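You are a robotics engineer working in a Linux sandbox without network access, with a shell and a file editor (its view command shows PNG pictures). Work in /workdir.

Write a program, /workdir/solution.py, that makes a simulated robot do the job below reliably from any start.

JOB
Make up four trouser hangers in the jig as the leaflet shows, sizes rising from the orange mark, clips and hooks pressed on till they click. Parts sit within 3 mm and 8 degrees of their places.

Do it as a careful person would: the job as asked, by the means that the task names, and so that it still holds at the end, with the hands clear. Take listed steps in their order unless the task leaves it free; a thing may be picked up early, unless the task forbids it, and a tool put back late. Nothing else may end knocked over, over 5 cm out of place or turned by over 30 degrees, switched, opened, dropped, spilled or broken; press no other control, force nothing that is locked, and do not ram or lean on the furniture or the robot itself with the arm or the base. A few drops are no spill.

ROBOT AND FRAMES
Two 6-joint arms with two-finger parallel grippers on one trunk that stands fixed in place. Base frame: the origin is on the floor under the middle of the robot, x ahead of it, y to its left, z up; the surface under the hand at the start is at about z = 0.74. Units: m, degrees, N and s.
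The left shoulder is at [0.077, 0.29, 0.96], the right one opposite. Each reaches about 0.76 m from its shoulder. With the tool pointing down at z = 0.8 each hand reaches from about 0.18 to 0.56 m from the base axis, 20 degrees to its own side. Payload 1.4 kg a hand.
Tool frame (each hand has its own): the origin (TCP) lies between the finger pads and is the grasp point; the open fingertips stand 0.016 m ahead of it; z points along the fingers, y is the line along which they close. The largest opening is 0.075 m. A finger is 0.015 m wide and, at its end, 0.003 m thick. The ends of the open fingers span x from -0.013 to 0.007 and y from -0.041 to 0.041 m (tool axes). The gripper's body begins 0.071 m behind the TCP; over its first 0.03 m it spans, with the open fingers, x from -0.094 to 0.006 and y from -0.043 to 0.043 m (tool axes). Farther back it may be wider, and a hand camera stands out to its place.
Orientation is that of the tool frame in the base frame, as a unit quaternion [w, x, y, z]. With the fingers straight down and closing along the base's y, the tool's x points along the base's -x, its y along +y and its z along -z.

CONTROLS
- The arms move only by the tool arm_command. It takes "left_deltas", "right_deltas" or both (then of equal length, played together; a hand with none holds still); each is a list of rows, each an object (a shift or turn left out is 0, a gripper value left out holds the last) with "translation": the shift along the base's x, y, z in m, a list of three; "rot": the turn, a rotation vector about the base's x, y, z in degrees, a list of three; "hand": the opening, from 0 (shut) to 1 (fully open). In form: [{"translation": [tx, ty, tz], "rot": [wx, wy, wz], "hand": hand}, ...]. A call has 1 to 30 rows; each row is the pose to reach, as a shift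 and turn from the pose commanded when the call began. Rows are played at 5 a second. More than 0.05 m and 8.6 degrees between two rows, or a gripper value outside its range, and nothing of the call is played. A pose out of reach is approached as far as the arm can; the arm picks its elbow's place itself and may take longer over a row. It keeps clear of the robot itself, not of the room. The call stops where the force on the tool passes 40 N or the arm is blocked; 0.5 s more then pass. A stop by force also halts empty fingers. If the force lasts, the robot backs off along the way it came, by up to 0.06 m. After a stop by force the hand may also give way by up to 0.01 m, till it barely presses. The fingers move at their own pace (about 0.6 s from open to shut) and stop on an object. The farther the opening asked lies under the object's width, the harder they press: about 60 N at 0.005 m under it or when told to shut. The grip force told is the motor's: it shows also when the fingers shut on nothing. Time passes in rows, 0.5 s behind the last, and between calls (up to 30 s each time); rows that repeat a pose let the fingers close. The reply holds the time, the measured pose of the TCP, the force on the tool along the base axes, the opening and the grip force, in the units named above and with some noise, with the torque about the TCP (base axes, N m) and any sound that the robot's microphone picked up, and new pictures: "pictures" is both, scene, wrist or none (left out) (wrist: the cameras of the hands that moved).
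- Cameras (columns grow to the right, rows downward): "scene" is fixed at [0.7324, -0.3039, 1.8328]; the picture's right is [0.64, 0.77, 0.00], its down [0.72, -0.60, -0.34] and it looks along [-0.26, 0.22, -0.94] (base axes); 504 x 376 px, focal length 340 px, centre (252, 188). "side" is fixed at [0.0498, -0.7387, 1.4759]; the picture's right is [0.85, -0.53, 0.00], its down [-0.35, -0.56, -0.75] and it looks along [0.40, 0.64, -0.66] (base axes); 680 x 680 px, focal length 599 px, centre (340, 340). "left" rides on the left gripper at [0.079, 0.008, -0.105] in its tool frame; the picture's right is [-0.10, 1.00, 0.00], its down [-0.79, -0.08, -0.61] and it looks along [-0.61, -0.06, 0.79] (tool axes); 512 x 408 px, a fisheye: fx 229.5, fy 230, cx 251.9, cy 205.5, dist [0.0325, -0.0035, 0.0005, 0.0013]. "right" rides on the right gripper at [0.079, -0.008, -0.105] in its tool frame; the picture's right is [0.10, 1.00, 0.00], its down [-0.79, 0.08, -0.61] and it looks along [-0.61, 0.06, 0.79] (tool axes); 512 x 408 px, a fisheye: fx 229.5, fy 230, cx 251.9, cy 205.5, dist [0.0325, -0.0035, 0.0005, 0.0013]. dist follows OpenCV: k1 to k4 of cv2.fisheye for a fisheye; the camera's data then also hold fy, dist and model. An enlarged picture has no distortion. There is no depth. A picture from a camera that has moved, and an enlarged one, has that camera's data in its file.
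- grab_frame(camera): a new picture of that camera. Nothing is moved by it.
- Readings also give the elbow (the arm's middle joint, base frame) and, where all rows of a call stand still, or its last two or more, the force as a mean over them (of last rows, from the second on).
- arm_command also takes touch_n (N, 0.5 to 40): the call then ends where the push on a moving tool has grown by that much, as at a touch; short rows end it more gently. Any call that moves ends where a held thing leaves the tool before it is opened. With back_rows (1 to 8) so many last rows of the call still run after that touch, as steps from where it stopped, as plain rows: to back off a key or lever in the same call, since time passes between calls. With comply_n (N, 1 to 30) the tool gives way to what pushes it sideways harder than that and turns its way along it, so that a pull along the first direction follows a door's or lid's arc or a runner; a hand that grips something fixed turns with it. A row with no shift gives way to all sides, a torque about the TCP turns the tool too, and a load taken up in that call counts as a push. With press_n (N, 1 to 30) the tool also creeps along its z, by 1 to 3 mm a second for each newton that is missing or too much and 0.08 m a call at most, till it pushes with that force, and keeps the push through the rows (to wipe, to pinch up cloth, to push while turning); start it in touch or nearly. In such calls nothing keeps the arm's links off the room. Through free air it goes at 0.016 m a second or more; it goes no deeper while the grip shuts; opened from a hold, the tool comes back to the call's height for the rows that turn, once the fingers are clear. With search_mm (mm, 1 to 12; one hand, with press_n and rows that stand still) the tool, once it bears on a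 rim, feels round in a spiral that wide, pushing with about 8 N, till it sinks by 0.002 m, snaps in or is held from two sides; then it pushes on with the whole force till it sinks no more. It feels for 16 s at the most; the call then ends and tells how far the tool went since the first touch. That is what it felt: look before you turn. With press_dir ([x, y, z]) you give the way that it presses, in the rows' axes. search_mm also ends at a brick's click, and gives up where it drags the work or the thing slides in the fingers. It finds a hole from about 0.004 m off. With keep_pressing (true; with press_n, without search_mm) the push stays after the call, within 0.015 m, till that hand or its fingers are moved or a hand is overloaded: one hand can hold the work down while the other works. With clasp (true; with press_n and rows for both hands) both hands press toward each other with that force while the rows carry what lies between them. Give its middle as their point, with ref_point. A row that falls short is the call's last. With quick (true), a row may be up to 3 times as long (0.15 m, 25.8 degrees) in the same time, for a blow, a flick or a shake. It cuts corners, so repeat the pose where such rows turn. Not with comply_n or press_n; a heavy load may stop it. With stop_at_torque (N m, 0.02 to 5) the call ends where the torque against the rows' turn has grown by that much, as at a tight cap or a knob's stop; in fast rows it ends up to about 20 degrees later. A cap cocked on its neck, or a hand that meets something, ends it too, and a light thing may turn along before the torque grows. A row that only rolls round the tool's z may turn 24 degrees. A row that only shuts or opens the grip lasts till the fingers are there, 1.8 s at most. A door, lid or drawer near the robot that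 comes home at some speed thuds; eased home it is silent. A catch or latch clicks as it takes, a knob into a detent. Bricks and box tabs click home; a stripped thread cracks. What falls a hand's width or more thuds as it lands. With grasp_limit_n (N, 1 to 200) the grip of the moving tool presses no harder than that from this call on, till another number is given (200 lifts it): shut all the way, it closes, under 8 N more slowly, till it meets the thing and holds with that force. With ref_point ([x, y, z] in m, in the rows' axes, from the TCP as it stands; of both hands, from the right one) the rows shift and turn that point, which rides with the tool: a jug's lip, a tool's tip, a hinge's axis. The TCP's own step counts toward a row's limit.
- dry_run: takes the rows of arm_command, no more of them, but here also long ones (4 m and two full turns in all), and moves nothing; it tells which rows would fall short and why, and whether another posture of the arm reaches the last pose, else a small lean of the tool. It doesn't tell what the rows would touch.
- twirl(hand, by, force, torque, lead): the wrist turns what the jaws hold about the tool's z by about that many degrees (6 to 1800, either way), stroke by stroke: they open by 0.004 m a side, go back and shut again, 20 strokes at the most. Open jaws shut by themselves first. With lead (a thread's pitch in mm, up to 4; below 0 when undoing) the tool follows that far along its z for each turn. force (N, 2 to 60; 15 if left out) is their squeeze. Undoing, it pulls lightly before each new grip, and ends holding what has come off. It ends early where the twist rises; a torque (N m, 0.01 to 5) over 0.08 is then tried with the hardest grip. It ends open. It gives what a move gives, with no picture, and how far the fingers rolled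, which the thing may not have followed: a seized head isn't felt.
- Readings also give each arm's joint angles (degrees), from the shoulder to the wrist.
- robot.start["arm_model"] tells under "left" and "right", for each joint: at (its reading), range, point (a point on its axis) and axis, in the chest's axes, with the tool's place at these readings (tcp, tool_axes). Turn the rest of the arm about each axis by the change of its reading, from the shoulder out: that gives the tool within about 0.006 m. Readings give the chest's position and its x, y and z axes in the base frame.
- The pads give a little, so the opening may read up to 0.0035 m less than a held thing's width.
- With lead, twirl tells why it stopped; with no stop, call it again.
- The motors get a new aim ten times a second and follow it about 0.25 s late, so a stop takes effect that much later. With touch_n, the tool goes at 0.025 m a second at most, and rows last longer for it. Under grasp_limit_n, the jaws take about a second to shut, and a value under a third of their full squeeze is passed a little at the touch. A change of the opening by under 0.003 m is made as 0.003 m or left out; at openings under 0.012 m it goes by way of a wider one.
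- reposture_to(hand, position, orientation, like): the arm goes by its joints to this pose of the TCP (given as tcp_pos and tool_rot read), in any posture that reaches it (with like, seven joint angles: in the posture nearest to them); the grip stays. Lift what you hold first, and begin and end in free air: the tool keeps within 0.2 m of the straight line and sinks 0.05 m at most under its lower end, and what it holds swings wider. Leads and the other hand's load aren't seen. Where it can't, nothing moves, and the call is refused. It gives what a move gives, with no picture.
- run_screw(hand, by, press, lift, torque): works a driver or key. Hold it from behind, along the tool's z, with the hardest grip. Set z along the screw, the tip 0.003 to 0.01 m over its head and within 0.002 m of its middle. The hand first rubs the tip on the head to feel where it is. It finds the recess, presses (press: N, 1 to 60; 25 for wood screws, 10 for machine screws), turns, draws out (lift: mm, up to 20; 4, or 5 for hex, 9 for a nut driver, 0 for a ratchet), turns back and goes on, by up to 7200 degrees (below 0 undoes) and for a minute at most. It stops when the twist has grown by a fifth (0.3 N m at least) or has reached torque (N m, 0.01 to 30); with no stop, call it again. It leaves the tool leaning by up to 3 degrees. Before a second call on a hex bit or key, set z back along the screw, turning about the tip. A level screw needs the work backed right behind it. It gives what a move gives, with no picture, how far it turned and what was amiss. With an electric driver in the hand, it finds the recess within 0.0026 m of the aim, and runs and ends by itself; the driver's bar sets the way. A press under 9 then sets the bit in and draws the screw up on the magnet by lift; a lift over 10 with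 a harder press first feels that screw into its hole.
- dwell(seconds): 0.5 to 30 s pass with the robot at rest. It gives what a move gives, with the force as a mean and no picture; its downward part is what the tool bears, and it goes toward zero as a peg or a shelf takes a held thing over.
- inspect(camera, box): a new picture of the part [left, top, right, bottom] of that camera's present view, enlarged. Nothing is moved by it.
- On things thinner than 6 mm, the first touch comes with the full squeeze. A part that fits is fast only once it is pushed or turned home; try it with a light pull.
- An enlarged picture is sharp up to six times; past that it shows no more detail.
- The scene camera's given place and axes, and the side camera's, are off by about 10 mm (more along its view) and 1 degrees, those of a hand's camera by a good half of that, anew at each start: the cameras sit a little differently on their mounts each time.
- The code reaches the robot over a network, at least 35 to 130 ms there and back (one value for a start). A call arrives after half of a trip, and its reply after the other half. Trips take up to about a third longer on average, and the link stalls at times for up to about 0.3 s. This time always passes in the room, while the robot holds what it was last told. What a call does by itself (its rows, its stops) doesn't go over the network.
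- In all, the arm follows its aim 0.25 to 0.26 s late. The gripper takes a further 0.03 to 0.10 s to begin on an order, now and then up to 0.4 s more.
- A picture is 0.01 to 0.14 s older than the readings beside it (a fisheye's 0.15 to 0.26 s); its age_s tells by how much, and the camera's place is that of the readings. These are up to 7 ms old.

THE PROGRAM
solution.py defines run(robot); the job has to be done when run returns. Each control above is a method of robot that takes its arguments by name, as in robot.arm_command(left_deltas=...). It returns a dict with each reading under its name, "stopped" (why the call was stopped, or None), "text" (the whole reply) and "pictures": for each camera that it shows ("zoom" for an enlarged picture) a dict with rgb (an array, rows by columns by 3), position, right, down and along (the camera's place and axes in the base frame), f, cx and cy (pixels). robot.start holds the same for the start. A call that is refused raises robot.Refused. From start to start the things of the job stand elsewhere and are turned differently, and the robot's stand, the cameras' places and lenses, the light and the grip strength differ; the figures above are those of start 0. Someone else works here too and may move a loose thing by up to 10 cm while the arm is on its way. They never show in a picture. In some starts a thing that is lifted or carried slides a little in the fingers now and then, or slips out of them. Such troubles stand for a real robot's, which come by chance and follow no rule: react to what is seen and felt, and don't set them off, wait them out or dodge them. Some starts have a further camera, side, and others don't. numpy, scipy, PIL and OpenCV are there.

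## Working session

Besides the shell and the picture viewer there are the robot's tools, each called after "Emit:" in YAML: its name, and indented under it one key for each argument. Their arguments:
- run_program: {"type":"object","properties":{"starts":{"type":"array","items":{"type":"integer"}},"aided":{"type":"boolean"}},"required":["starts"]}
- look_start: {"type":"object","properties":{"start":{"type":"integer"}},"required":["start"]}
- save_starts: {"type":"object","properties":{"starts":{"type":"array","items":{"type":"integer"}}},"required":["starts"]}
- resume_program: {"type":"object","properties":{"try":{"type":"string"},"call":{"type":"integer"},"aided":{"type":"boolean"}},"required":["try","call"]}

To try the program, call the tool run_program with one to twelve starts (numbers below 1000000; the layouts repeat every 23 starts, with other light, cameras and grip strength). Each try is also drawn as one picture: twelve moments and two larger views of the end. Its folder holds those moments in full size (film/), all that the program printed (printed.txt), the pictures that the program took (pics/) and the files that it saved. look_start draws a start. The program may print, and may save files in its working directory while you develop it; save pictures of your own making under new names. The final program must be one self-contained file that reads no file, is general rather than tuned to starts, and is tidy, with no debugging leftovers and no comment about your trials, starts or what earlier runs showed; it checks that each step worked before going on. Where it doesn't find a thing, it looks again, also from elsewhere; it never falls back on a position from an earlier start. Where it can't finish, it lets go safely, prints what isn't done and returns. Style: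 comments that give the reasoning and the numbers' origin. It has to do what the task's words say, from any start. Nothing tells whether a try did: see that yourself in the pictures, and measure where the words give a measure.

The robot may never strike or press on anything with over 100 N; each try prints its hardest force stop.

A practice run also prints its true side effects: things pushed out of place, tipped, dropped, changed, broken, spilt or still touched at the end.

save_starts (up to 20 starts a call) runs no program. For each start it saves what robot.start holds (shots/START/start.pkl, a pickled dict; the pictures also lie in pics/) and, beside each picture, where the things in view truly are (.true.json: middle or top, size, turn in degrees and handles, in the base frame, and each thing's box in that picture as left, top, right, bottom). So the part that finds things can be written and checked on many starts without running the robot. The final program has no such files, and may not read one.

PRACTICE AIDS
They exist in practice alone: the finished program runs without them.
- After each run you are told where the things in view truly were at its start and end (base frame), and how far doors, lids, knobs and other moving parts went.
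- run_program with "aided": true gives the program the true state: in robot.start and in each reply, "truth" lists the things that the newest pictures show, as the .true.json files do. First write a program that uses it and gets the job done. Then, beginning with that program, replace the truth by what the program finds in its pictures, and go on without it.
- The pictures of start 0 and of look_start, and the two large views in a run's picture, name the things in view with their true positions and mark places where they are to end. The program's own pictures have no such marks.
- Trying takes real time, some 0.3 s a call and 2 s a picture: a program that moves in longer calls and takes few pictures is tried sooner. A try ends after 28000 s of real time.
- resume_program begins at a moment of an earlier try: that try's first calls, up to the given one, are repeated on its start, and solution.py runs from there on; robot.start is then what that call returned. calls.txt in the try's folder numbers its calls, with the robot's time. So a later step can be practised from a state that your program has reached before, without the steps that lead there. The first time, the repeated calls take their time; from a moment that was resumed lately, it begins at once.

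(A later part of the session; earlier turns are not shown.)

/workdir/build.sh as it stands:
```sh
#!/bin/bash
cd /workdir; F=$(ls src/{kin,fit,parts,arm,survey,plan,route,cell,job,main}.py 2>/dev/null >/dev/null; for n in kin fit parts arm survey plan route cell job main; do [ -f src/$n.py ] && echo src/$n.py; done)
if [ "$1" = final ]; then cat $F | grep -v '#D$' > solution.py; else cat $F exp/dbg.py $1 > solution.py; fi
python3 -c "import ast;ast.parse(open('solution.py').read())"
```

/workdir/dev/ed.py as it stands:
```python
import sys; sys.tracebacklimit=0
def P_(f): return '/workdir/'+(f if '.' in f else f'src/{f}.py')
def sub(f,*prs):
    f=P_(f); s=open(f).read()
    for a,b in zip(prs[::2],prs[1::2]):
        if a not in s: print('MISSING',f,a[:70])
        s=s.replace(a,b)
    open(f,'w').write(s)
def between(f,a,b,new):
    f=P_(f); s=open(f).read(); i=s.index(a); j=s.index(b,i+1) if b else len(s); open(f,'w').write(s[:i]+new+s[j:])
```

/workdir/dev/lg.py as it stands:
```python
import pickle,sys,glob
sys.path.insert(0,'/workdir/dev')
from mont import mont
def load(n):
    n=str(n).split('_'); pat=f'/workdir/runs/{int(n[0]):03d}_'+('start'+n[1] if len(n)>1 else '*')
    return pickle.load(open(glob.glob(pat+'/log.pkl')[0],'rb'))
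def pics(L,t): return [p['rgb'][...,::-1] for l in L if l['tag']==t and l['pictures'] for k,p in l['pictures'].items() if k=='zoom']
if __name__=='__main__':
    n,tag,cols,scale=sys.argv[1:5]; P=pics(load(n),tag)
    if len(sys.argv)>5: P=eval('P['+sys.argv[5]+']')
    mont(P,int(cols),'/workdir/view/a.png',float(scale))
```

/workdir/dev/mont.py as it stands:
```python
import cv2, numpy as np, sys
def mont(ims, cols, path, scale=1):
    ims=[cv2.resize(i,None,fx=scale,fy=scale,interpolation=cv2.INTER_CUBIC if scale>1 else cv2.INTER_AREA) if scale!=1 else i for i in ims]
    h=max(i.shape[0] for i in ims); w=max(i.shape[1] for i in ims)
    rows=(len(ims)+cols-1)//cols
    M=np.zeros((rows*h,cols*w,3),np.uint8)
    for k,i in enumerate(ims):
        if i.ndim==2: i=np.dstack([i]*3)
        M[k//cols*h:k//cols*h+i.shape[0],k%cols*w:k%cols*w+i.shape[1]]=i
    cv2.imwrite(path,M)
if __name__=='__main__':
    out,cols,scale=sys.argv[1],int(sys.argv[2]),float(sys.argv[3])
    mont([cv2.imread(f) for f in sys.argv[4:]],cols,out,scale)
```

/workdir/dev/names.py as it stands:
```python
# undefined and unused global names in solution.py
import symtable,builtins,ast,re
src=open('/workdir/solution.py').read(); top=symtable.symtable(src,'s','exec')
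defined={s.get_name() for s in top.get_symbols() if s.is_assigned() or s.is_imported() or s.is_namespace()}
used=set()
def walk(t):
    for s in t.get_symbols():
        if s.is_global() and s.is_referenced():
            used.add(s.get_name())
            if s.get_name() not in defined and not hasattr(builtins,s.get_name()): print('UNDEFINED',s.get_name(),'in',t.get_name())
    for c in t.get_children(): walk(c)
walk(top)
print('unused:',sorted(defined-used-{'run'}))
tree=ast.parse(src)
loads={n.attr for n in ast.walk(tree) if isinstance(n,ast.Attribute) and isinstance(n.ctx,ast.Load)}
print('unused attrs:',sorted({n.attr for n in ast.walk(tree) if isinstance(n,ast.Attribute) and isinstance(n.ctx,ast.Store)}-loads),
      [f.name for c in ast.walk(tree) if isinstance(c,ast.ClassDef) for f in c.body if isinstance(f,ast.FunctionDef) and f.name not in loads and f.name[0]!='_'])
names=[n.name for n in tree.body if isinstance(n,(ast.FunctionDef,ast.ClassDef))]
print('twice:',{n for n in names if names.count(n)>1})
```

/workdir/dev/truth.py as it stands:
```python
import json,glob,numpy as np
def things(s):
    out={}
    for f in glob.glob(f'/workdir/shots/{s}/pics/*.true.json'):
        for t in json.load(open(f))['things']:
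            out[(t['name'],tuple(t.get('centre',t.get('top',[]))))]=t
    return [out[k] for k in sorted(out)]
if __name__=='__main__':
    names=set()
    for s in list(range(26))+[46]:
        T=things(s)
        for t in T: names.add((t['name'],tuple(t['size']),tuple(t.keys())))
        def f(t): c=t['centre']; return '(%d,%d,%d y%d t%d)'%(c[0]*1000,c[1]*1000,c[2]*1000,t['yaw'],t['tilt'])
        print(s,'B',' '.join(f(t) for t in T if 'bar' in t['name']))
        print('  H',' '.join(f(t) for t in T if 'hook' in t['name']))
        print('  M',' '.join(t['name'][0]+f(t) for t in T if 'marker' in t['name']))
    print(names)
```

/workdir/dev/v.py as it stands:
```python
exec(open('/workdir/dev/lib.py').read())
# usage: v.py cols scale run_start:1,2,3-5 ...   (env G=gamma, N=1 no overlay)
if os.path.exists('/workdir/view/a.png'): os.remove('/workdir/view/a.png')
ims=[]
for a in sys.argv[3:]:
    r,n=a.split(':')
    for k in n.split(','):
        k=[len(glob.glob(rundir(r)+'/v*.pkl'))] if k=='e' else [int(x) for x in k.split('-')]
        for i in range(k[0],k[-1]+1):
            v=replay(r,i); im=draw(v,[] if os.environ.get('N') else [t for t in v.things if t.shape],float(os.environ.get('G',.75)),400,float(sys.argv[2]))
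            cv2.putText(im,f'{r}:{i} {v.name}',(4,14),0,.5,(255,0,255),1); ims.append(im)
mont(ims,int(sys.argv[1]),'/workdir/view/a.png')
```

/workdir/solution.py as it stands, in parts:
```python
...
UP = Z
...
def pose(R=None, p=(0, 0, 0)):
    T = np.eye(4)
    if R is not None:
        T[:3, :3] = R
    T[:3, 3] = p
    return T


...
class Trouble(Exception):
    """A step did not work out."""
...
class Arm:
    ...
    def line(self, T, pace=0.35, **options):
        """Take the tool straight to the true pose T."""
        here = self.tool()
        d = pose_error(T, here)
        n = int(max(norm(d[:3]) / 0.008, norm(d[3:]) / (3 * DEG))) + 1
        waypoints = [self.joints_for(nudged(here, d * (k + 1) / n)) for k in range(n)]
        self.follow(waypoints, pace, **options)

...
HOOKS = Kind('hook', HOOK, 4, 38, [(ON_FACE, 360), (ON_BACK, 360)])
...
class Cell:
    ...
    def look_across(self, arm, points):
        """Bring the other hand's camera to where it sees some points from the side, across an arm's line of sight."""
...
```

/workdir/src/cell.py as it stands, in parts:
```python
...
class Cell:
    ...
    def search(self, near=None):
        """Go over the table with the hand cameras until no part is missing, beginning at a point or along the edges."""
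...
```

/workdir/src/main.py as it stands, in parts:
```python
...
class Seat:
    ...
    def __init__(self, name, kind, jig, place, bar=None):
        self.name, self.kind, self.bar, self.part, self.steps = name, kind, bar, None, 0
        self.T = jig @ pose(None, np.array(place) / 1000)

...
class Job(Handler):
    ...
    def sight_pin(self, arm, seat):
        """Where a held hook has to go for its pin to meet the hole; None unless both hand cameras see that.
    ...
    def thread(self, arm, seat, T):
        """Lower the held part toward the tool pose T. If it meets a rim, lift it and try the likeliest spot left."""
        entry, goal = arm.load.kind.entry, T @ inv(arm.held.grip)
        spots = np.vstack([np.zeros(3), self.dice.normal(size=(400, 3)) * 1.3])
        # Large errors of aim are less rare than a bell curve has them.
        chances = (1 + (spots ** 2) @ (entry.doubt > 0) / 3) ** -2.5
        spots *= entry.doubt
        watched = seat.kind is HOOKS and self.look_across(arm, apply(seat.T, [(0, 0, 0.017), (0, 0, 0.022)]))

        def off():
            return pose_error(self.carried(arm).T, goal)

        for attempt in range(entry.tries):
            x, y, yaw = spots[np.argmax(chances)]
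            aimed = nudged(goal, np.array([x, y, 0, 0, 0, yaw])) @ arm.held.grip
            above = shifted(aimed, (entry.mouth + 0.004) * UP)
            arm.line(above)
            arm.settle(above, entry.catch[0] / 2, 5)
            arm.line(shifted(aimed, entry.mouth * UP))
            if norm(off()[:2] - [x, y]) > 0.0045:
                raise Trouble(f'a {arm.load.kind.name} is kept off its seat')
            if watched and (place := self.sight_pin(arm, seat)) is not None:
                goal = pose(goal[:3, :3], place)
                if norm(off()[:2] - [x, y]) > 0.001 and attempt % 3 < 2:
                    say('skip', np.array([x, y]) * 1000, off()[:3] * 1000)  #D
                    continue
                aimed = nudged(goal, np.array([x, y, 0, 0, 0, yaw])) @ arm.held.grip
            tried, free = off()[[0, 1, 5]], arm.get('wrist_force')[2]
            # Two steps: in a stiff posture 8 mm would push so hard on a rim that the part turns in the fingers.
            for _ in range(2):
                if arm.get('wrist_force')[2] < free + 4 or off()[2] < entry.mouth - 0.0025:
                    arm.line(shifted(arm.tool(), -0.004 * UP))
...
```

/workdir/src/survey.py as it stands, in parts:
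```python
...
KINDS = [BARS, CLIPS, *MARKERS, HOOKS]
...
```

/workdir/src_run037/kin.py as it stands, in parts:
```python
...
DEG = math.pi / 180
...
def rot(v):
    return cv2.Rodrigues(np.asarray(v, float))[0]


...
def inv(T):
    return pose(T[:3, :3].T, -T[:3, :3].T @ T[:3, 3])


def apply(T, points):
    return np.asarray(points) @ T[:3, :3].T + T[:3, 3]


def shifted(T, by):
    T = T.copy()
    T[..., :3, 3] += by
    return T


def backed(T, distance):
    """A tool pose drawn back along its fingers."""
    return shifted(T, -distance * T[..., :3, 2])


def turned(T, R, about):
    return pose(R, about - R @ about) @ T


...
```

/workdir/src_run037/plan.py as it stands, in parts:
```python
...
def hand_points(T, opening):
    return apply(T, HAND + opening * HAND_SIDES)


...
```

```bash
cd /workdir && python3 dev/v.py 4 0.62 38_238:47,49,51,52,53,62,63,65
```

```text
(no output)
```

View /workdir/view/a.png

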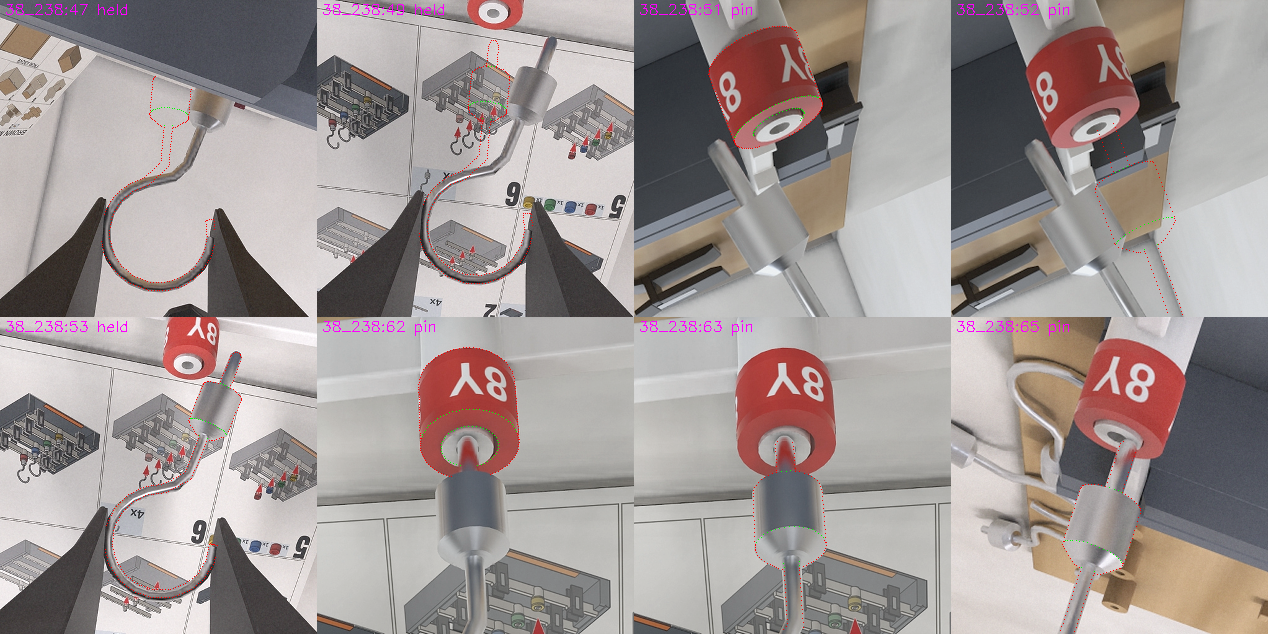

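```bash
cd /workdir/dev && cat > ho.py <<'E'
from lib import *
import re,sys
rows=[]
for d in sorted(glob.glob('/workdir/runs/03[578]_*')):
    L=open(d+'/out.txt').read().split('\n')
    for i,l in enumerate(L):
        if ' offer ' not in l: continue
        n=int(l.split()[1][1:]); s=pickle.load(open(f'{d}/v{n:03d}.pkl','rb'))
        if s['name']!='offer': continue
        sc=s['screens']; F=[x for x in sc if x[0] in('F0','F1','PALM')]
        own,giv=F[2][2],F[5][2]; gg=norm(F[3][2][:3,3]-F[4][2][:3,3]); og=norm(F[0][2][:3,3]-F[1][2][:3,3])
        w=int(re.search(r' w(\d+)',L[i-1] if 'step' in L[i-1] else L[i-2]+L[i-1]+' w0')[1])/1000
        a=re.findall(r'\[(.*?)\]',l); sh,tu=[np.array([float(x) for x in t.split()]) for t in a[1:3]]
        kind=[k for k in KINDS if k.name==s['things'][0][1]][0]; Tn=s['things'][0][2]
        c=apply(Tn,kind.centre); T0=shifted(turned(Tn,rot(-tu*DEG),c),-sh/1000)
        T=Tn@inv(T0)@backed(own,-0.035); tree=cKDTree(hand_points(giv,gg))
        room=min(tree.query(hand_points(backed(T,b),g))[0].min() for b,g in((0,w),(0,og),(.012,og)))
        nxt=' '.join(L[i+1:i+4]); bad='TROUBLE' in nxt or 'blocked' in nxt
        rows.append((room*1000,os.path.basename(d),n,kind.name,bad,nxt[:0]+(re.search(r'TROUBLE (.{30})',nxt)[1] if 'TROUBLE' in nxt else '')))
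rows.sort(); print(len(rows))
for r in rows[:22]: print('%.1f'%r[0],*r[1:])
print('bad:'); 
for r in rows[22:]:
    if r[4]: print('%.1f'%r[0],*r[1:])
E
python3 ho.py
```

```text
359
0.4 035_start178 102 clip False 
1.1 037_start195 97 clip False 
1.1 035_start164 106 clip False 
1.2 037_start193 120 clip False 
1.3 037_start194 92 clip False 
1.5 037_start204 186 hook False 
1.8 037_start195 172 hook False 
2.0 035_start179 62 clip True the fingers did not close on t
2.3 035_start179 58 clip True the fingers did not close on t
2.5 035_start179 60 clip True the fingers did not close on t
2.6 035_start164 97 clip False 
2.7 037_start188 46 clip False 
2.7 037_start184 48 clip False 
2.7 037_start204 119 clip False 
3.2 037_start198 111 clip False 
3.2 037_start194 101 clip False 
3.4 037_start186 116 clip False 
3.9 035_start163 96 clip False 
4.1 038_start250 59 hook False 
4.3 035_start178 156 hook False 
4.3 037_start197 112 clip False 
4.7 037_start197 101 clip False 
bad:
5.0 035_start179 56 clip True the fingers did not close on t
8.1 038_start231 71 hook True the hand did not get to its gr
11.1 037_start198 172 hook True the part is not seen in the ot
14.5 037_start185 40 bar True the part is not seen in the ot
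18.2 035_start163 47 bar True the part is not seen in the ot
27.0 037_start185 165 hook True the part is not seen in the ot
27.3 037_start185 171 hook True the part is not seen in the ot
27.9 037_start185 167 hook True the part is not seen in the ot
28.5 037_start197 202 hook True the part is not seen in the ot
28.8 037_start204 197 hook True the part is not seen in the ot
29.6 037_start185 169 hook True the part is not seen in the ot
53.3 037_start204 200 hook True the part is not seen in the ot
```

```bash
cd /workdir && python3 - <<'E'
exec(open('/workdir/dev/ed.py').read())
sub('main','''            if watched and (place := self.sight_pin(arm, seat)) is not None:
                goal = pose(goal[:3, :3], place)
''','''            if watched:
                place = self.sight_pin(arm, seat)
                if place is None:
                    seat.unseen += 1
                    arm.line(shifted(above, 0.008 * UP))
                    raise Trouble('a pin is not seen over its hole')
                goal = pose(goal[:3, :3], place)
                # The tapered pin forgives 1.2 mm. Friction keeps the hand from hitting that every time.
''','''        watched = seat.kind is HOOKS and self.look_across(arm, apply(seat.T, [(0, 0, 0.017), (0, 0, 0.022)]))
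''','''        watched = (seat.kind is HOOKS and seat.unseen < 2
                   and self.look_across(arm, apply(seat.T, [(0, 0, 0.017), (0, 0, 0.022)])))
''','self.name, self.kind, self.bar, self.part, self.steps = name, kind, bar, None, 0','self.name, self.kind, self.bar, self.part, self.steps, self.unseen = name, kind, bar, None, 0, 0')
E
./build.sh final && python3 dev/names.py; awk 'length>120' solution.py | head; ./build.sh; rm -rf src_run039; cp -r src src_run039; sed -n '/def thread/,/def fit/p' src/main.py | grep -v '#D$'
```

```text
unused: ['LOOP_R']
unused attrs: [] []
twice: set()
    def thread(self, arm, seat, T):
        """Lower the held part toward the tool pose T. If it meets a rim, lift it and try the likeliest spot left."""
        entry, goal = arm.load.kind.entry, T @ inv(arm.held.grip)
        spots = np.vstack([np.zeros(3), self.dice.normal(size=(400, 3)) * 1.3])
        # Large errors of aim are less rare than a bell curve has them.
        chances = (1 + (spots ** 2) @ (entry.doubt > 0) / 3) ** -2.5
        spots *= entry.doubt
        watched = (seat.kind is HOOKS and seat.unseen < 2
                   and self.look_across(arm, apply(seat.T, [(0, 0, 0.017), (0, 0, 0.022)])))

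        def off():
            return pose_error(self.carried(arm).T, goal)

        for attempt in range(entry.tries):
            x, y, yaw = spots[np.argmax(chances)]
            aimed = nudged(goal, np.array([x, y, 0, 0, 0, yaw])) @ arm.held.grip
            above = shifted(aimed, (entry.mouth + 0.004) * UP)
            arm.line(above)
            arm.settle(above, entry.catch[0] / 2, 5)
            arm.line(shifted(aimed, entry.mouth * UP))
            if norm(off()[:2] - [x, y]) > 0.0045:
                raise Trouble(f'a {arm.load.kind.name} is kept off its seat')
            if watched:
                place = self.sight_pin(arm, seat)
                if place is None:
                    seat.unseen += 1
                    arm.line(shifted(above, 0.008 * UP))
                    raise Trouble('a pin is not seen over its hole')
                goal = pose(goal[:3, :3], place)
                # The tapered pin forgives 1.2 mm. Friction keeps the hand from hitting that every time.
                if norm(off()[:2] - [x, y]) > 0.001 and attempt % 3 < 2:
                    continue
                aimed = nudged(goal, np.array([x, y, 0, 0, 0, yaw])) @ arm.held.grip
            tried, free = off()[[0, 1, 5]], arm.get('wrist_force')[2]
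            # Two steps: in a stiff posture 8 mm would push so hard on a rim that the part turns in the fingers.
            for _ in range(2):
                if arm.get('wrist_force')[2] < free + 4 or off()[2] < entry.mouth - 0.0025:
                    arm.line(shifted(arm.tool(), -0.004 * UP))
            # On a rim the arm's give lets the reading sink by 2 mm, with some 5 N.
            if off()[2] > entry.mouth - 0.0045 and arm.load.kind in MARKERS and attempt % 2:
                arm.line(shifted(aimed, (entry.mouth - 0.001) * UP))
                arm.feel()
            if off()[2] < entry.mouth - 0.0045:
                arm.reach(shifted(aimed, entry.drop * UP))
                if off()[2] < entry.drop + 0.004:
                    return
            # If the rim came early, the part hangs lower than was seen.
            early = np.clip(off()[2] - entry.mouth + 0.0006, 0, 0.003)
            goal = shifted(goal, early * UP)
            arm.line(shifted(above, (0.003 + early) * UP))
            if arm.load.kind is HOOKS:
                self.check_grip(arm, 0.4, 2)
            chances *= 1 - 0.97 * np.exp(-0.5 * (((spots - tried) / entry.catch) ** 2).sum(1) ** 2)
        raise Trouble(f'a {arm.load.kind.name} does not go in')

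    def fit(self, arm, seat, grasp):
```

Emit:
run_program:
  starts: [253,254,255,258,262,263,266,269,272,273,274,275]

```text
start 253: the program ran to its end; ended at 1770 s after 1103 calls; force stops 0; side effects: none; picture: runs/039_start253/film.png
truly, at the start (base frame, m): hanger bar middle [0.385, 0.255, 0.768], turned -90.0 degrees; yellow size marker middle [0.651, -0.236, 0.757], turned 93.0 degrees; hanger bar middle [0.437, 0.255, 0.768], turned -90.0 degrees; green size marker middle [0.318, -0.187, 0.75], turned 100.0 degrees; hanger bar middle [0.489, 0.255, 0.768], turned -90.0 degrees; blue size marker middle [0.564, -0.311, 0.757], turned -67.0 degrees; hanger bar middle [0.348, 0.313, 0.768], turned 91.0 degrees; red size marker middle [0.679, -0.193, 0.757], turned -35.0 degrees; trouser clip middle [0.53, -0.216, 0.758], turned -116.0 degrees; trouser clip middle [0.651, -0.463, 0.757], turned -43.0 degrees; swivel hook middle [0.609, 0.203, 0.755], turned -144.0 degrees; trouser clip middle [0.331, -0.029, 0.755], turned 53.0 degrees; trouser clip middle [0.52, -0.341, 0.758], turned -49.0 degrees; swivel hook middle [0.349, 0.099, 0.755], turned -13.0 degrees; trouser clip middle [0.417, -0.46, 0.757], turned -170.0 degrees; trouser clip middle [0.439, -0.319, 0.758], turned 173.0 degrees
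truly, at the end (base frame, m): hanger bar middle [0.439, -0.035, 0.808], turned -90.0 degrees; yellow size marker middle [0.44, -0.035, 0.818], turned 92.0 degrees; hanger bar middle [0.499, -0.035, 0.808], turned -90.0 degrees; green size marker middle [0.5, -0.035, 0.818], turned -178.0 degrees; hanger bar middle [0.619, -0.036, 0.808], turned -90.0 degrees; blue size marker middle [0.559, -0.035, 0.818], turned 2.0 degrees; hanger bar middle [0.559, -0.036, 0.808], turned 90.0 degrees; red size marker middle [0.619, -0.036, 0.818], turned -38.0 degrees; trouser clip middle [0.499, -0.11, 0.795], turned -90.0 degrees; trouser clip middle [0.439, -0.11, 0.795], turned -90.0 degrees; swivel hook middle [0.559, -0.036, 0.86], turned -90.0 degrees; trouser clip middle [0.619, -0.111, 0.795], turned 90.0 degrees; trouser clip middle [0.439, 0.04, 0.795], turned -90.0 degrees; swivel hook middle [0.499, -0.035, 0.86], turned -90.0 degrees; trouser clip middle [0.499, 0.04, 0.795], turned -90.0 degrees; trouser clip middle [0.619, 0.039, 0.795], turned -90.0 degrees
Four hangers are made up.

start 254: the program ran to its end; ended at 2115 s after 1325 calls; force stops 0; side effects: none; picture: runs/039_start254/film.png
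truly, at the start (base frame, m): hanger bar middle [0.404, 0.458, 0.768], turned -91.0 degrees; yellow size marker middle [0.564, -0.175, 0.757], turned -172.0 degrees; hanger bar middle [0.72, 0.341, 0.75], turned -91.0 degrees; green size marker middle [0.37, 0.017, 0.757], turned 178.0 degrees; hanger bar middle [0.489, 0.405, 0.768], turned -90.0 degrees; blue size marker middle [0.531, -0.113, 0.757], turned -173.0 degrees; hanger bar middle [0.541, 0.405, 0.768], turned -90.0 degrees; red size marker middle [0.644, -0.201, 0.757], turned 48.0 degrees; trouser clip middle [0.461, -0.239, 0.758], turned -59.0 degrees; trouser clip middle [0.664, -0.131, 0.757], turned 70.0 degrees; swivel hook middle [0.339, 0.488, 0.752], turned -95.0 degrees; trouser clip middle [0.354, -0.126, 0.758], turned 33.0 degrees; trouser clip middle [0.664, -0.304, 0.757], turned -39.0 degrees; swivel hook middle [0.671, 0.501, 0.751], turned -46.0 degrees; trouser clip middle [0.324, -0.061, 0.749], turned -175.0 degrees; trouser clip middle [0.348, -0.23, 0.757], turned -131.0 degrees
truly, at the end (base frame, m): hanger bar middle [0.62, 0.116, 0.808], turned -90.0 degrees; yellow size marker middle [0.44, 0.115, 0.818], turned -130.0 degrees; hanger bar middle [0.439, 0.115, 0.808], turned 90.0 degrees; green size marker middle [0.5, 0.116, 0.818], turned 147.0 degrees; hanger bar middle [0.56, 0.115, 0.808], turned -90.0 degrees; blue size marker middle [0.56, 0.115, 0.818], turned -170.0 degrees; hanger bar middle [0.5, 0.116, 0.808], turned -90.0 degrees; red size marker middle [0.619, 0.116, 0.818], turned -135.0 degrees; trouser clip middle [0.56, 0.19, 0.795], turned -90.0 degrees; trouser clip middle [0.5, 0.041, 0.795], turned 90.0 degrees; swivel hook middle [0.62, 0.115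, 0.86], turned -89.0 degrees; trouser clip middle [0.62, 0.191, 0.795], turned -90.0 degrees; trouser clip middle [0.56, 0.04, 0.795], turned 90.0 degrees; swivel hook middle [0.439, 0.115, 0.86], turned -90.0 degrees; trouser clip middle [0.439, 0.04, 0.795], turned -90.0 degrees; trouser clip middle [0.5, 0.191, 0.795], turned -90.0 degrees
Four hangers are made up.

start 255: the program ran to its end; ended at 1682 s after 931 calls; force stops 0; side effects: none; picture: runs/039_start255/film.png
truly, at the start (base frame, m): hanger bar middle [0.385, 0.305, 0.768], turned -90.0 degrees; yellow size marker middle [0.54, -0.278, 0.757], turned 50.0 degrees; hanger bar middle [0.719, 0.244, 0.75], turned 86.0 degrees; green size marker middle [0.528, -0.323, 0.757], turned -86.0 degrees; hanger bar middle [0.489, 0.305, 0.768], turned -90.0 degrees; blue size marker middle [0.36, -0.192, 0.757], turned 8.0 degrees; hanger bar middle [0.541, 0.305, 0.768], turned -90.0 degrees; red size marker middle [0.641, -0.205, 0.757], turned 115.0 degrees; trouser clip middle [0.364, -0.051, 0.758], turned 99.0 degrees; trouser clip middle [0.683, -0.083, 0.757], turned 81.0 degrees; swivel hook middle [0.68, 0.424, 0.751], turned -62.0 degrees; trouser clip middle [0.338, -0.302, 0.757], turned -107.0 degrees; trouser clip middle [0.628, -0.296, 0.758], turned -54.0 degrees; swivel hook middle [0.422, 0.322, 0.755], turned 16.0 degrees; trouser clip middle [0.54, -0.176, 0.758], turned -112.0 degrees; trouser clip middle [0.351, -0.377, 0.758], turned 104.0 degrees
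truly, at the end (base frame, m): hanger bar middle [0.619, 0.016, 0.808], turned -90.0 degrees; yellow size marker middle [0.44, 0.016, 0.818], turned 0.0 degrees; hanger bar middle [0.44, 0.016, 0.808], turned -90.0 degrees; green size marker middle [0.499, 0.016, 0.818], turned -64.0 degrees; hanger bar middle [0.56, 0.016, 0.808], turned -90.0 degrees; blue size marker middle [0.56, 0.016, 0.818], turned 28.0 degrees; hanger bar middle [0.499, 0.016, 0.808], turned -90.0 degrees; red size marker middle [0.619, 0.016, 0.818], turned 151.0 degrees; trouser clip middle [0.44, 0.091, 0.795], turned -90.0 degrees; trouser clip middle [0.56, -0.059, 0.795], turned -90.0 degrees; swivel hook middle [0.499, 0.016, 0.86], turned -90.0 degrees; trouser clip middle [0.499, -0.059, 0.795], turned -90.0 degrees; trouser clip middle [0.619, -0.059, 0.795], turned 90.0 degrees; swivel hook middle [0.44, 0.016, 0.86], turned -90.0 degrees; trouser clip middle [0.56, 0.091, 0.795], turned -90.0 degrees; trouser clip middle [0.619, 0.091, 0.795], turned -90.0 degrees
Four hangers are made up.

start 258: the program ran to its end; ended at 1761 s after 973 calls; force stops 0; side effects: none; picture: runs/039_start258/film.png
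truly, at the start (base frame, m): hanger bar middle [0.235, 0.205, 0.768], turned -90.0 degrees; yellow size marker middle [0.3, -0.44, 0.757], turned 36.0 degrees; hanger bar middle [0.287, 0.205, 0.768], turned -90.0 degrees; green size marker middle [0.549, -0.453, 0.75], turned -92.0 degrees; hanger bar middle [0.192, 0.187, 0.768], turned -86.0 degrees; blue size marker middle [0.195, -0.415, 0.757], turned 1.0 degrees; hanger bar middle [0.391, 0.205, 0.768], turned -90.0 degrees; red size marker middle [0.362, -0.39, 0.757], turned 73.0 degrees; trouser clip middle [0.437, -0.274, 0.758], turned -121.0 degrees; trouser clip middle [0.345, -0.451, 0.758], turned 42.0 degrees; swivel hook middle [0.341, 0.303, 0.755], turned -158.0 degrees; trouser clip middle [0.442, -0.309, 0.758], turned 59.0 degrees; trouser clip middle [0.224, -0.113, 0.758], turned 38.0 degrees; swivel hook middle [0.489, 0.315, 0.755], turned -59.0 degrees; trouser clip middle [0.237, -0.199, 0.758], turned -34.0 degrees; trouser clip middle [0.544, -0.278, 0.755], turned -66.0 degrees
truly, at the end (base frame, m): hanger bar middle [0.35, -0.084, 0.808], turned -90.0 degrees; yellow size marker middle [0.29, -0.084, 0.818], turned 33.0 degrees; hanger bar middle [0.41, -0.086, 0.808], turned -90.0 degrees; green size marker middle [0.35, -0.085, 0.818], turned -12.0 degrees; hanger bar middle [0.29, -0.084, 0.808], turned -90.0 degrees; blue size marker middle [0.41, -0.086, 0.818], turned 140.0 degrees; hanger bar middle [0.47, -0.085, 0.808], turned -90.0 degrees; red size marker middle [0.469, -0.084, 0.818], turned 166.0 degrees; trouser clip middle [0.41, -0.161, 0.795], turned -90.0 degrees; trouser clip middle [0.41, -0.011, 0.795], turned -90.0 degrees; swivel hook middle [0.47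, -0.085, 0.86], turned -90.0 degrees; trouser clip middle [0.47, -0.16, 0.795], turned 90.0 degrees; trouser clip middle [0.35, -0.159, 0.795], turned 90.0 degrees; swivel hook middle [0.41, -0.086, 0.86], turned -89.0 degrees; trouser clip middle [0.349, -0.009, 0.795], turned -90.0 degrees; trouser clip middle [0.29, -0.009, 0.795], turned 90.0 degrees
Four hangers are made up.

start 262: the program ran to its end; ended at 1152 s after 643 calls; force stops 0; side effects: none; picture: runs/039_start262/film.png
truly, at the start (base frame, m): hanger bar middle [0.235, 0.305, 0.768], turned -90.0 degrees; yellow size marker middle [0.406, -0.2, 0.757], turned -110.0 degrees; hanger bar middle [0.287, 0.305, 0.768], turned -90.0 degrees; green size marker middle [0.518, -0.383, 0.757], turned 39.0 degrees; hanger bar middle [0.339, 0.305, 0.768], turned -90.0 degrees; blue size marker middle [0.55, -0.31, 0.75], turned 84.0 degrees; hanger bar middle [0.391, 0.305, 0.768], turned -90.0 degrees; red size marker middle [0.524, 0.013, 0.757], turned -133.0 degrees; trouser clip middle [0.297, -0.314, 0.758], turned 157.0 degrees; trouser clip middle [0.179, -0.006, 0.754], turned 161.0 degrees; swivel hook middle [0.502, 0.385, 0.755], turned 171.0 degrees; trouser clip middle [0.403, -0.356, 0.758], turned -2.0 degrees; trouser clip middle [0.211, -0.13, 0.758], turned -167.0 degrees; swivel hook middle [0.444, 0.334, 0.755], turned -150.0 degrees; trouser clip middle [0.506, -0.2, 0.758], turned -92.0 degrees; trouser clip middle [0.371, -0.265, 0.758], turned 20.0 degrees
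truly, at the end (base frame, m): hanger bar middle [0.29, 0.015, 0.808], turned -90.0 degrees; yellow size marker middle [0.406, -0.2, 0.757], turned -110.0 degrees; hanger bar middle [0.349, 0.016, 0.808], turned -90.0 degrees; green size marker middle [0.518, -0.383, 0.757], turned 39.0 degrees; hanger bar middle [0.409, 0.016, 0.808], turned -90.0 degrees; blue size marker middle [0.458, -0.292, 0.757], turned 97.0 degrees; hanger bar middle [0.47, 0.015, 0.808], turned -90.0 degrees; red size marker middle [0.47, 0.014, 0.818], turned -62.0 degrees; trouser clip middle [0.47, -0.06, 0.795], turned -90.0 degrees; trouser clip middle [0.409, 0.091, 0.795], turned -90.0 degrees; swivel hook middle [0.502, 0.385, 0.755], turned 171.0 degrees; trouser clip middle [0.47, 0.09, 0.795], turned -90.0 degrees; trouser clip middle [0.29, -0.06, 0.795], turned -90.0 degrees; swivel hook middle [0.444, 0.334, 0.755], turned -150.0 degrees; trouser clip middle [0.29, 0.09, 0.795], turned 90.0 degrees; trouser clip middle [0.409, -0.059, 0.795], turned -90.0 degrees
Stopped, as no hand can take a blue marker as it lies. Not done: blue marker, green marker, yellow marker, hook 4, hook 3, hook 2, hook 1.

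start 263: the program ran to its end; ended at 1723 s after 973 calls; force stops 0; side effects: none; picture: runs/039_start263/film.png
truly, at the start (base frame, m): hanger bar middle [0.294, 0.245, 0.768], turned 76.0 degrees; yellow size marker middle [0.279, -0.098, 0.752], turned 25.0 degrees; hanger bar middle [0.627, 0.309, 0.768], turned 83.0 degrees; green size marker middle [0.332, -0.11, 0.757], turned 35.0 degrees; hanger bar middle [0.439, 0.305, 0.768], turned -90.0 degrees; blue size marker middle [0.533, -0.307, 0.757], turned -120.0 degrees; hanger bar middle [0.491, 0.305, 0.768], turned -90.0 degrees; red size marker middle [0.35, -0.262, 0.757], turned -88.0 degrees; trouser clip middle [0.493, -0.232, 0.758], turned 121.0 degrees; trouser clip middle [0.289, -0.162, 0.757], turned -59.0 degrees; swivel hook middle [0.548, 0.222, 0.755], turned -78.0 degrees; trouser clip middle [0.462, -0.397, 0.758], turned 30.0 degrees; trouser clip middle [0.294, -0.045, 0.758], turned -160.0 degrees; swivel hook middle [0.64, -0.002, 0.752], turned 103.0 degrees; trouser clip middle [0.403, -0.406, 0.757], turned 23.0 degrees; trouser clip middle [0.459, -0.307, 0.758], turned -86.0 degrees
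truly, at the end (base frame, m): hanger bar middle [0.45, 0.016, 0.808], turned 90.0 degrees; yellow size marker middle [0.39, 0.016, 0.818], turned 84.0 degrees; hanger bar middle [0.389, 0.016, 0.808], turned 90.0 degrees; green size marker middle [0.45, 0.015, 0.818], turned 32.0 degrees; hanger bar middle [0.51, 0.016, 0.808], turned -90.0 degrees; blue size marker middle [0.51, 0.017, 0.818], turned -39.0 degrees; hanger bar middle [0.57, 0.016, 0.808], turned -90.0 degrees; red size marker middle [0.57, 0.016, 0.818], turned 18.0 degrees; trouser clip middle [0.57, 0.091, 0.795], turned 90.0 degrees; trouser clip middle [0.389, -0.059, 0.795], turned -90.0 degrees; swivel hook middle [0.389, 0.015, 0.86], turned -91.0 degrees; trouser clip middle [0.45, 0.091, 0.795], turned -90.0 degrees; trouser clip middle [0.51, 0.091, 0.795], turned -90.0 degrees; swivel hook middle [0.51, 0.016, 0.86], turned -93.0 degrees; trouser clip middle [0.57, -0.059, 0.795], turned -90.0 degrees; trouser clip middle [0.389, 0.091, 0.795], turned -90.0 degrees
Four hangers are made up.

start 266: the program ran to its end; ended at 1705 s after 1048 calls; force stops 0; side effects: none; picture: runs/039_start266/film.png
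truly, at the start (base frame, m): hanger bar middle [0.385, 0.305, 0.768], turned -90.0 degrees; yellow size marker middle [0.516, -0.346, 0.757], turned 127.0 degrees; hanger bar middle [0.437, 0.305, 0.768], turned -90.0 degrees; green size marker middle [0.534, -0.292, 0.757], turned 31.0 degrees; hanger bar middle [0.489, 0.305, 0.768], turned -90.0 degrees; blue size marker middle [0.651, -0.273, 0.757], turned 176.0 degrees; hanger bar middle [0.303, 0.113, 0.75], turned 86.0 degrees; red size marker middle [0.549, -0.188, 0.757], turned 7.0 degrees; trouser clip middle [0.546, -0.253, 0.758], turned 7.0 degrees; trouser clip middle [0.494, -0.149, 0.758], turned 170.0 degrees; swivel hook middle [0.686, 0.433, 0.75], turned 34.0 degrees; trouser clip middle [0.361, -0.038, 0.758], turned -37.0 degrees; trouser clip middle [0.671, -0.404, 0.757], turned 114.0 degrees; swivel hook middle [0.659, 0.363, 0.755], turned -110.0 degrees; trouser clip middle [0.359, -0.266, 0.758], turned -29.0 degrees; trouser clip middle [0.345, -0.381, 0.757], turned -100.0 degrees
truly, at the end (base frame, m): hanger bar middle [0.5, 0.015, 0.808], turned -90.0 degrees; yellow size marker middle [0.44, 0.015, 0.818], turned -92.0 degrees; hanger bar middle [0.62, 0.015, 0.808], turned -90.0 degrees; green size marker middle [0.5, 0.015, 0.818], turned 109.0 degrees; hanger bar middle [0.559, 0.016, 0.808], turned -90.0 degrees; blue size marker middle [0.56, 0.015, 0.818], turned -153.0 degrees; hanger bar middle [0.44, 0.014, 0.808], turned 90.0 degrees; red size marker middle [0.619, 0.015, 0.818], turned 45.0 degrees; trouser clip middle [0.44, 0.089, 0.795], turned -90.0 degrees; trouser clip middle [0.5, -0.06, 0.795], turned 90.0 degrees; swivel hook middle [0.5, 0.015,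 0.86], turned -89.0 degrees; trouser clip middle [0.5, 0.09, 0.795], turned -90.0 degrees; trouser clip middle [0.559, -0.059, 0.795], turned 90.0 degrees; swivel hook middle [0.62, 0.015, 0.86], turned -89.0 degrees; trouser clip middle [0.62, -0.06, 0.795], turned 90.0 degrees; trouser clip middle [0.56, 0.091, 0.795], turned -90.0 degrees
Four hangers are made up.

start 269: the program ran to its end; ended at 1535 s after 943 calls; force stops 0; side effects: none; picture: runs/039_start269/film.png
truly, at the start (base frame, m): hanger bar middle [0.265, 0.266, 0.768], turned 96.0 degrees; yellow size marker middle [0.327, -0.195, 0.757], turned -99.0 degrees; hanger bar middle [0.599, 0.316, 0.75], turned 88.0 degrees; green size marker middle [0.579, -0.154, 0.757], turned 112.0 degrees; hanger bar middle [0.389, 0.305, 0.768], turned -90.0 degrees; blue size marker middle [0.546, -0.236, 0.757], turned 34.0 degrees; hanger bar middle [0.441, 0.305, 0.768], turned -90.0 degrees; red size marker middle [0.454, -0.158, 0.757], turned -164.0 degrees; trouser clip middle [0.433, -0.213, 0.758], turned 67.0 degrees; trouser clip middle [0.271, -0.047, 0.758], turned -91.0 degrees; swivel hook middle [0.333, 0.199, 0.755], turned -51.0 degrees; trouser clip middle [0.427, -0.336, 0.758], turned 104.0 degrees; trouser clip middle [0.292, -0.411, 0.757], turned 171.0 degrees; swivel hook middle [0.521, 0.177, 0.755], turned -102.0 degrees; trouser clip middle [0.529, -0.368, 0.758], turned 125.0 degrees; trouser clip middle [0.223, -0.103, 0.753], turned 106.0 degrees
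truly, at the end (base frame, m): hanger bar middle [0.4, 0.015, 0.808], turned 90.0 degrees; yellow size marker middle [0.34, 0.016, 0.818], turned -99.0 degrees; hanger bar middle [0.339, 0.016, 0.808], turned 90.0 degrees; green size marker middle [0.4, 0.015, 0.818], turned 114.0 degrees; hanger bar middle [0.52, 0.015, 0.808], turned -90.0 degrees; blue size marker middle [0.46, 0.016, 0.818], turned 86.0 degrees; hanger bar middle [0.46, 0.015, 0.808], turned -90.0 degrees; red size marker middle [0.52, 0.015, 0.818], turned -162.0 degrees; trouser clip middle [0.4, 0.09, 0.795], turned -90.0 degrees; trouser clip middle [0.4, -0.06, 0.795], turned 90.0 degrees; swivel hook middle [0.46, 0.015, 0.86], turned -91.0 degrees; trouser clip middle [0.46, 0.09, 0.795], turned -89.0 degrees; trouser clip middle [0.339, 0.091, 0.795], turned -90.0 degrees; swivel hook middle [0.339, 0.015, 0.86], turned -92.0 degrees; trouser clip middle [0.52, -0.06, 0.795], turned 90.0 degrees; trouser clip middle [0.52, 0.09, 0.795], turned 90.0 degrees
Four hangers are made up.

start 272: the program ran to its end; ended at 2406 s after 1239 calls; force stops 0; side effects: none; picture: runs/039_start272/film.png
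truly, at the start (base frame, m): hanger bar middle [0.285, 0.305, 0.768], turned -90.0 degrees; yellow size marker middle [0.424, -0.354, 0.757], turned 95.0 degrees; hanger bar middle [0.198, 0.384, 0.75], turned 94.0 degrees; green size marker middle [0.489, -0.348, 0.757], turned 16.0 degrees; hanger bar middle [0.389, 0.305, 0.768], turned -90.0 degrees; blue size marker middle [0.57, -0.295, 0.757], turned 88.0 degrees; hanger bar middle [0.441, 0.305, 0.768], turned -90.0 degrees; red size marker middle [0.429, -0.21, 0.757], turned -19.0 degrees; trouser clip middle [0.259, -0.27, 0.758], turned -177.0 degrees; trouser clip middle [0.571, -0.186, 0.758], turned -135.0 degrees; swivel hook middle [0.506, 0.419, 0.755], turned 136.0 degrees; trouser clip middle [0.247, -0.027, 0.758], turned -168.0 degrees; trouser clip middle [0.509, -0.245, 0.758], turned 162.0 degrees; swivel hook middle [0.587, 0.279, 0.75], turned -140.0 degrees; trouser clip middle [0.4, -0.144, 0.758], turned -96.0 degrees; trouser clip middle [0.492, -0.189, 0.758], turned -78.0 degrees
truly, at the end (base frame, m): hanger bar middle [0.46, 0.015, 0.808], turned -90.0 degrees; yellow size marker middle [0.34, 0.015, 0.818], turned 86.0 degrees; hanger bar middle [0.339, 0.015, 0.808], turned -90.0 degrees; green size marker middle [0.399, 0.014, 0.818], turned 137.0 degrees; hanger bar middle [0.519, 0.015, 0.808], turned -90.0 degrees; blue size marker middle [0.46, 0.015, 0.818], turned 59.0 degrees; hanger bar middle [0.4, 0.015, 0.808], turned -90.0 degrees; red size marker middle [0.52, 0.014, 0.818], turned -75.0 degrees; trouser clip middle [0.4, -0.06, 0.795], turned -90.0 degrees; trouser clip middle [0.4, 0.09, 0.795], turned -90.0 degrees; swivel hook middle [0.46, 0.015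, 0.86], turned -89.0 degrees; trouser clip middle [0.46, 0.09, 0.795], turned -90.0 degrees; trouser clip middle [0.46, -0.06, 0.795], turned -90.0 degrees; swivel hook middle [0.339, 0.015, 0.86], turned -91.0 degrees; trouser clip middle [0.34, -0.06, 0.795], turned -90.0 degrees; trouser clip middle [0.519, 0.09, 0.795], turned -90.0 degrees
Four hangers are made up.

start 273: the program ran to its end; ended at 1831 s after 1064 calls; force stops 1, the hardest at 51 N; side effects: none; picture: runs/039_start273/film.png
truly, at the start (base frame, m): hanger bar middle [0.33, 0.16, 0.759], turned -88.0 degrees; yellow size marker middle [0.556, -0.296, 0.757], turned -35.0 degrees; hanger bar middle [0.437, 0.255, 0.768], turned -90.0 degrees; green size marker middle [0.703, -0.033, 0.75], turned 91.0 degrees; hanger bar middle [0.489, 0.255, 0.768], turned -90.0 degrees; blue size marker middle [0.548, -0.475, 0.752], turned -116.0 degrees; hanger bar middle [0.541, 0.255, 0.768], turned -90.0 degrees; red size marker middle [0.655, -0.463, 0.757], turned 169.0 degrees; trouser clip middle [0.364, -0.012, 0.758], turned -49.0 degrees; trouser clip middle [0.629, -0.202, 0.758], turned -31.0 degrees; swivel hook middle [0.672, 0.194, 0.754], turned -152.0 degrees; trouser clip middle [0.552, -0.204, 0.758], turned -60.0 degrees; trouser clip middle [0.566, -0.384, 0.758], turned 7.0 degrees; swivel hook middle [0.581, 0.201, 0.755], turned 147.0 degrees; trouser clip middle [0.499, -0.215, 0.758], turned -138.0 degrees; trouser clip middle [0.374, -0.107, 0.758], turned -177.0 degrees
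truly, at the end (base frame, m): hanger bar middle [0.5, -0.035, 0.808], turned -90.0 degrees; yellow size marker middle [0.44, -0.034, 0.818], turned -24.0 degrees; hanger bar middle [0.56, -0.034, 0.808], turned -90.0 degrees; green size marker middle [0.5, -0.034, 0.818], turned 107.0 degrees; hanger bar middle [0.62, -0.035, 0.808], turned -90.0 degrees; blue size marker middle [0.56, -0.034, 0.818], turned -13.0 degrees; hanger bar middle [0.44, -0.035, 0.808], turned -90.0 degrees; red size marker middle [0.62, -0.036, 0.818], turned -149.0 degrees; trouser clip middle [0.44, 0.04, 0.795], turned -90.0 degrees; trouser clip middle [0.5, -0.11, 0.795], turned 90.0 degrees; swivel hook middle [0.44, -0.035, 0.86], turned -88.0 degrees; trouser clip middle [0.62, 0.04, 0.795], turned -90.0 degrees; trouser clip middle [0.56, -0.109, 0.795], turned -90.0 degrees; swivel hook middle [0.62, -0.036, 0.86], turned -85.0 degrees; trouser clip middle [0.5, 0.04, 0.795], turned -90.0 degrees; trouser clip middle [0.56, 0.041, 0.795], turned 90.0 degrees
Four hangers are made up.

start 274: the program ran to its end; ended at 1617 s after 965 calls; force stops 0; side effects: none; picture: runs/039_start274/film.png
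truly, at the start (base frame, m): hanger bar middle [0.335, 0.255, 0.768], turned -90.0 degrees; yellow size marker middle [0.566, -0.323, 0.757], turned -68.0 degrees; hanger bar middle [0.387, 0.255, 0.768], turned -90.0 degrees; green size marker middle [0.471, -0.474, 0.753], turned -39.0 degrees; hanger bar middle [0.439, 0.255, 0.768], turned -90.0 degrees; blue size marker middle [0.305, -0.304, 0.757], turned -164.0 degrees; hanger bar middle [0.491, 0.255, 0.768], turned -90.0 degrees; red size marker middle [0.628, -0.07, 0.757], turned 101.0 degrees; trouser clip middle [0.487, -0.395, 0.758], turned 163.0 degrees; trouser clip middle [0.37, -0.193, 0.758], turned -119.0 degrees; swivel hook middle [0.641, 0.346, 0.75], turned -143.0 degrees; trouser clip middle [0.399, -0.243, 0.758], turned 29.0 degrees; trouser clip middle [0.344, -0.387, 0.758], turned -83.0 degrees; swivel hook middle [0.608, 0.286, 0.755], turned 34.0 degrees; trouser clip middle [0.306, -0.366, 0.757], turned -78.0 degrees; trouser clip middle [0.502, -0.305, 0.758], turned -142.0 degrees
truly, at the end (base frame, m): hanger bar middle [0.45, -0.035, 0.808], turned -90.0 degrees; yellow size marker middle [0.39, -0.036, 0.818], turned -59.0 degrees; hanger bar middle [0.39, -0.035, 0.808], turned -90.0 degrees; green size marker middle [0.45, -0.034, 0.818], turned 55.0 degrees; hanger bar middle [0.57, -0.035, 0.808], turned -90.0 degrees; blue size marker middle [0.51, -0.034, 0.818], turned -59.0 degrees; hanger bar middle [0.51, -0.034, 0.808], turned -90.0 degrees; red size marker middle [0.57, -0.036, 0.818], turned 84.0 degrees; trouser clip middle [0.51, 0.041, 0.795], turned -90.0 degrees; trouser clip middle [0.45, -0.11, 0.795], turned -90.0 degrees; swivel hook middle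 [0.45, -0.035, 0.86], turned -89.0 degrees; trouser clip middle [0.39, 0.04, 0.795], turned -90.0 degrees; trouser clip middle [0.57, -0.11, 0.795], turned -90.0 degrees; swivel hook middle [0.51, -0.034, 0.86], turned -89.0 degrees; trouser clip middle [0.51, -0.109, 0.795], turned -90.0 degrees; trouser clip middle [0.57, 0.04, 0.795], turned -90.0 degrees
Four hangers are made up.

start 275: the program ran to its end; ended at 1547 s after 907 calls; force stops 0; side effects: none; picture: runs/039_start275/film.png
truly, at the start (base frame, m): hanger bar middle [0.291, 0.314, 0.768], turned 93.0 degrees; yellow size marker middle [0.629, -0.045, 0.757], turned -179.0 degrees; hanger bar middle [0.387, 0.255, 0.768], turned -90.0 degrees; green size marker middle [0.498, -0.284, 0.757], turned 92.0 degrees; hanger bar middle [0.439, 0.255, 0.768], turned -90.0 degrees; blue size marker middle [0.548, -0.475, 0.753], turned 146.0 degrees; hanger bar middle [0.526, 0.334, 0.768], turned 84.0 degrees; red size marker middle [0.601, -0.276, 0.757], turned -25.0 degrees; trouser clip middle [0.331, -0.19, 0.758], turned 71.0 degrees; trouser clip middle [0.316, -0.039, 0.758], turned 164.0 degrees; swivel hook middle [0.555, 0.181, 0.755], turned -48.0 degrees; trouser clip middle [0.481, -0.361, 0.758], turned 19.0 degrees; trouser clip middle [0.505, -0.214, 0.758], turned 35.0 degrees; swivel hook middle [0.492, 0.141, 0.755], turned 12.0 degrees; trouser clip middle [0.283, -0.402, 0.756], turned 45.0 degrees; trouser clip middle [0.627, -0.402, 0.757], turned 93.0 degrees
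truly, at the end (base frame, m): hanger bar middle [0.386, -0.033, 0.808], turned 89.0 degrees; yellow size marker middle [0.386, -0.034, 0.818], turned -59.0 degrees; hanger bar middle [0.566, -0.034, 0.808], turned -91.0 degrees; green size marker middle [0.447, -0.034, 0.818], turned 19.0 degrees; hanger bar middle [0.506, -0.034, 0.808], turned -91.0 degrees; blue size marker middle [0.507, -0.034, 0.818], turned -74.0 degrees; hanger bar middle [0.446, -0.034, 0.808], turned 89.0 degrees; red size marker middle [0.566, -0.035, 0.818], turned 10.0 degrees; trouser clip middle [0.565, -0.109, 0.795], turned 89.0 degrees; trouser clip middle [0.566, 0.041, 0.795], turned -91.0 degrees; swivel hook middle [0.446, -0.034, 0.86], turned -90.0 degrees; trouser clip middle [0.447, 0.041, 0.795], turned -92.0 degrees; trouser clip middle [0.507, 0.041, 0.795], turned -91.0 degrees; swivel hook middle [0.566, -0.034, 0.86], turned -91.0 degrees; trouser clip middle [0.446, -0.109, 0.795], turned -91.0 degrees; trouser clip middle [0.387, 0.042, 0.795], turned -91.0 degrees
Four hangers are made up.
```

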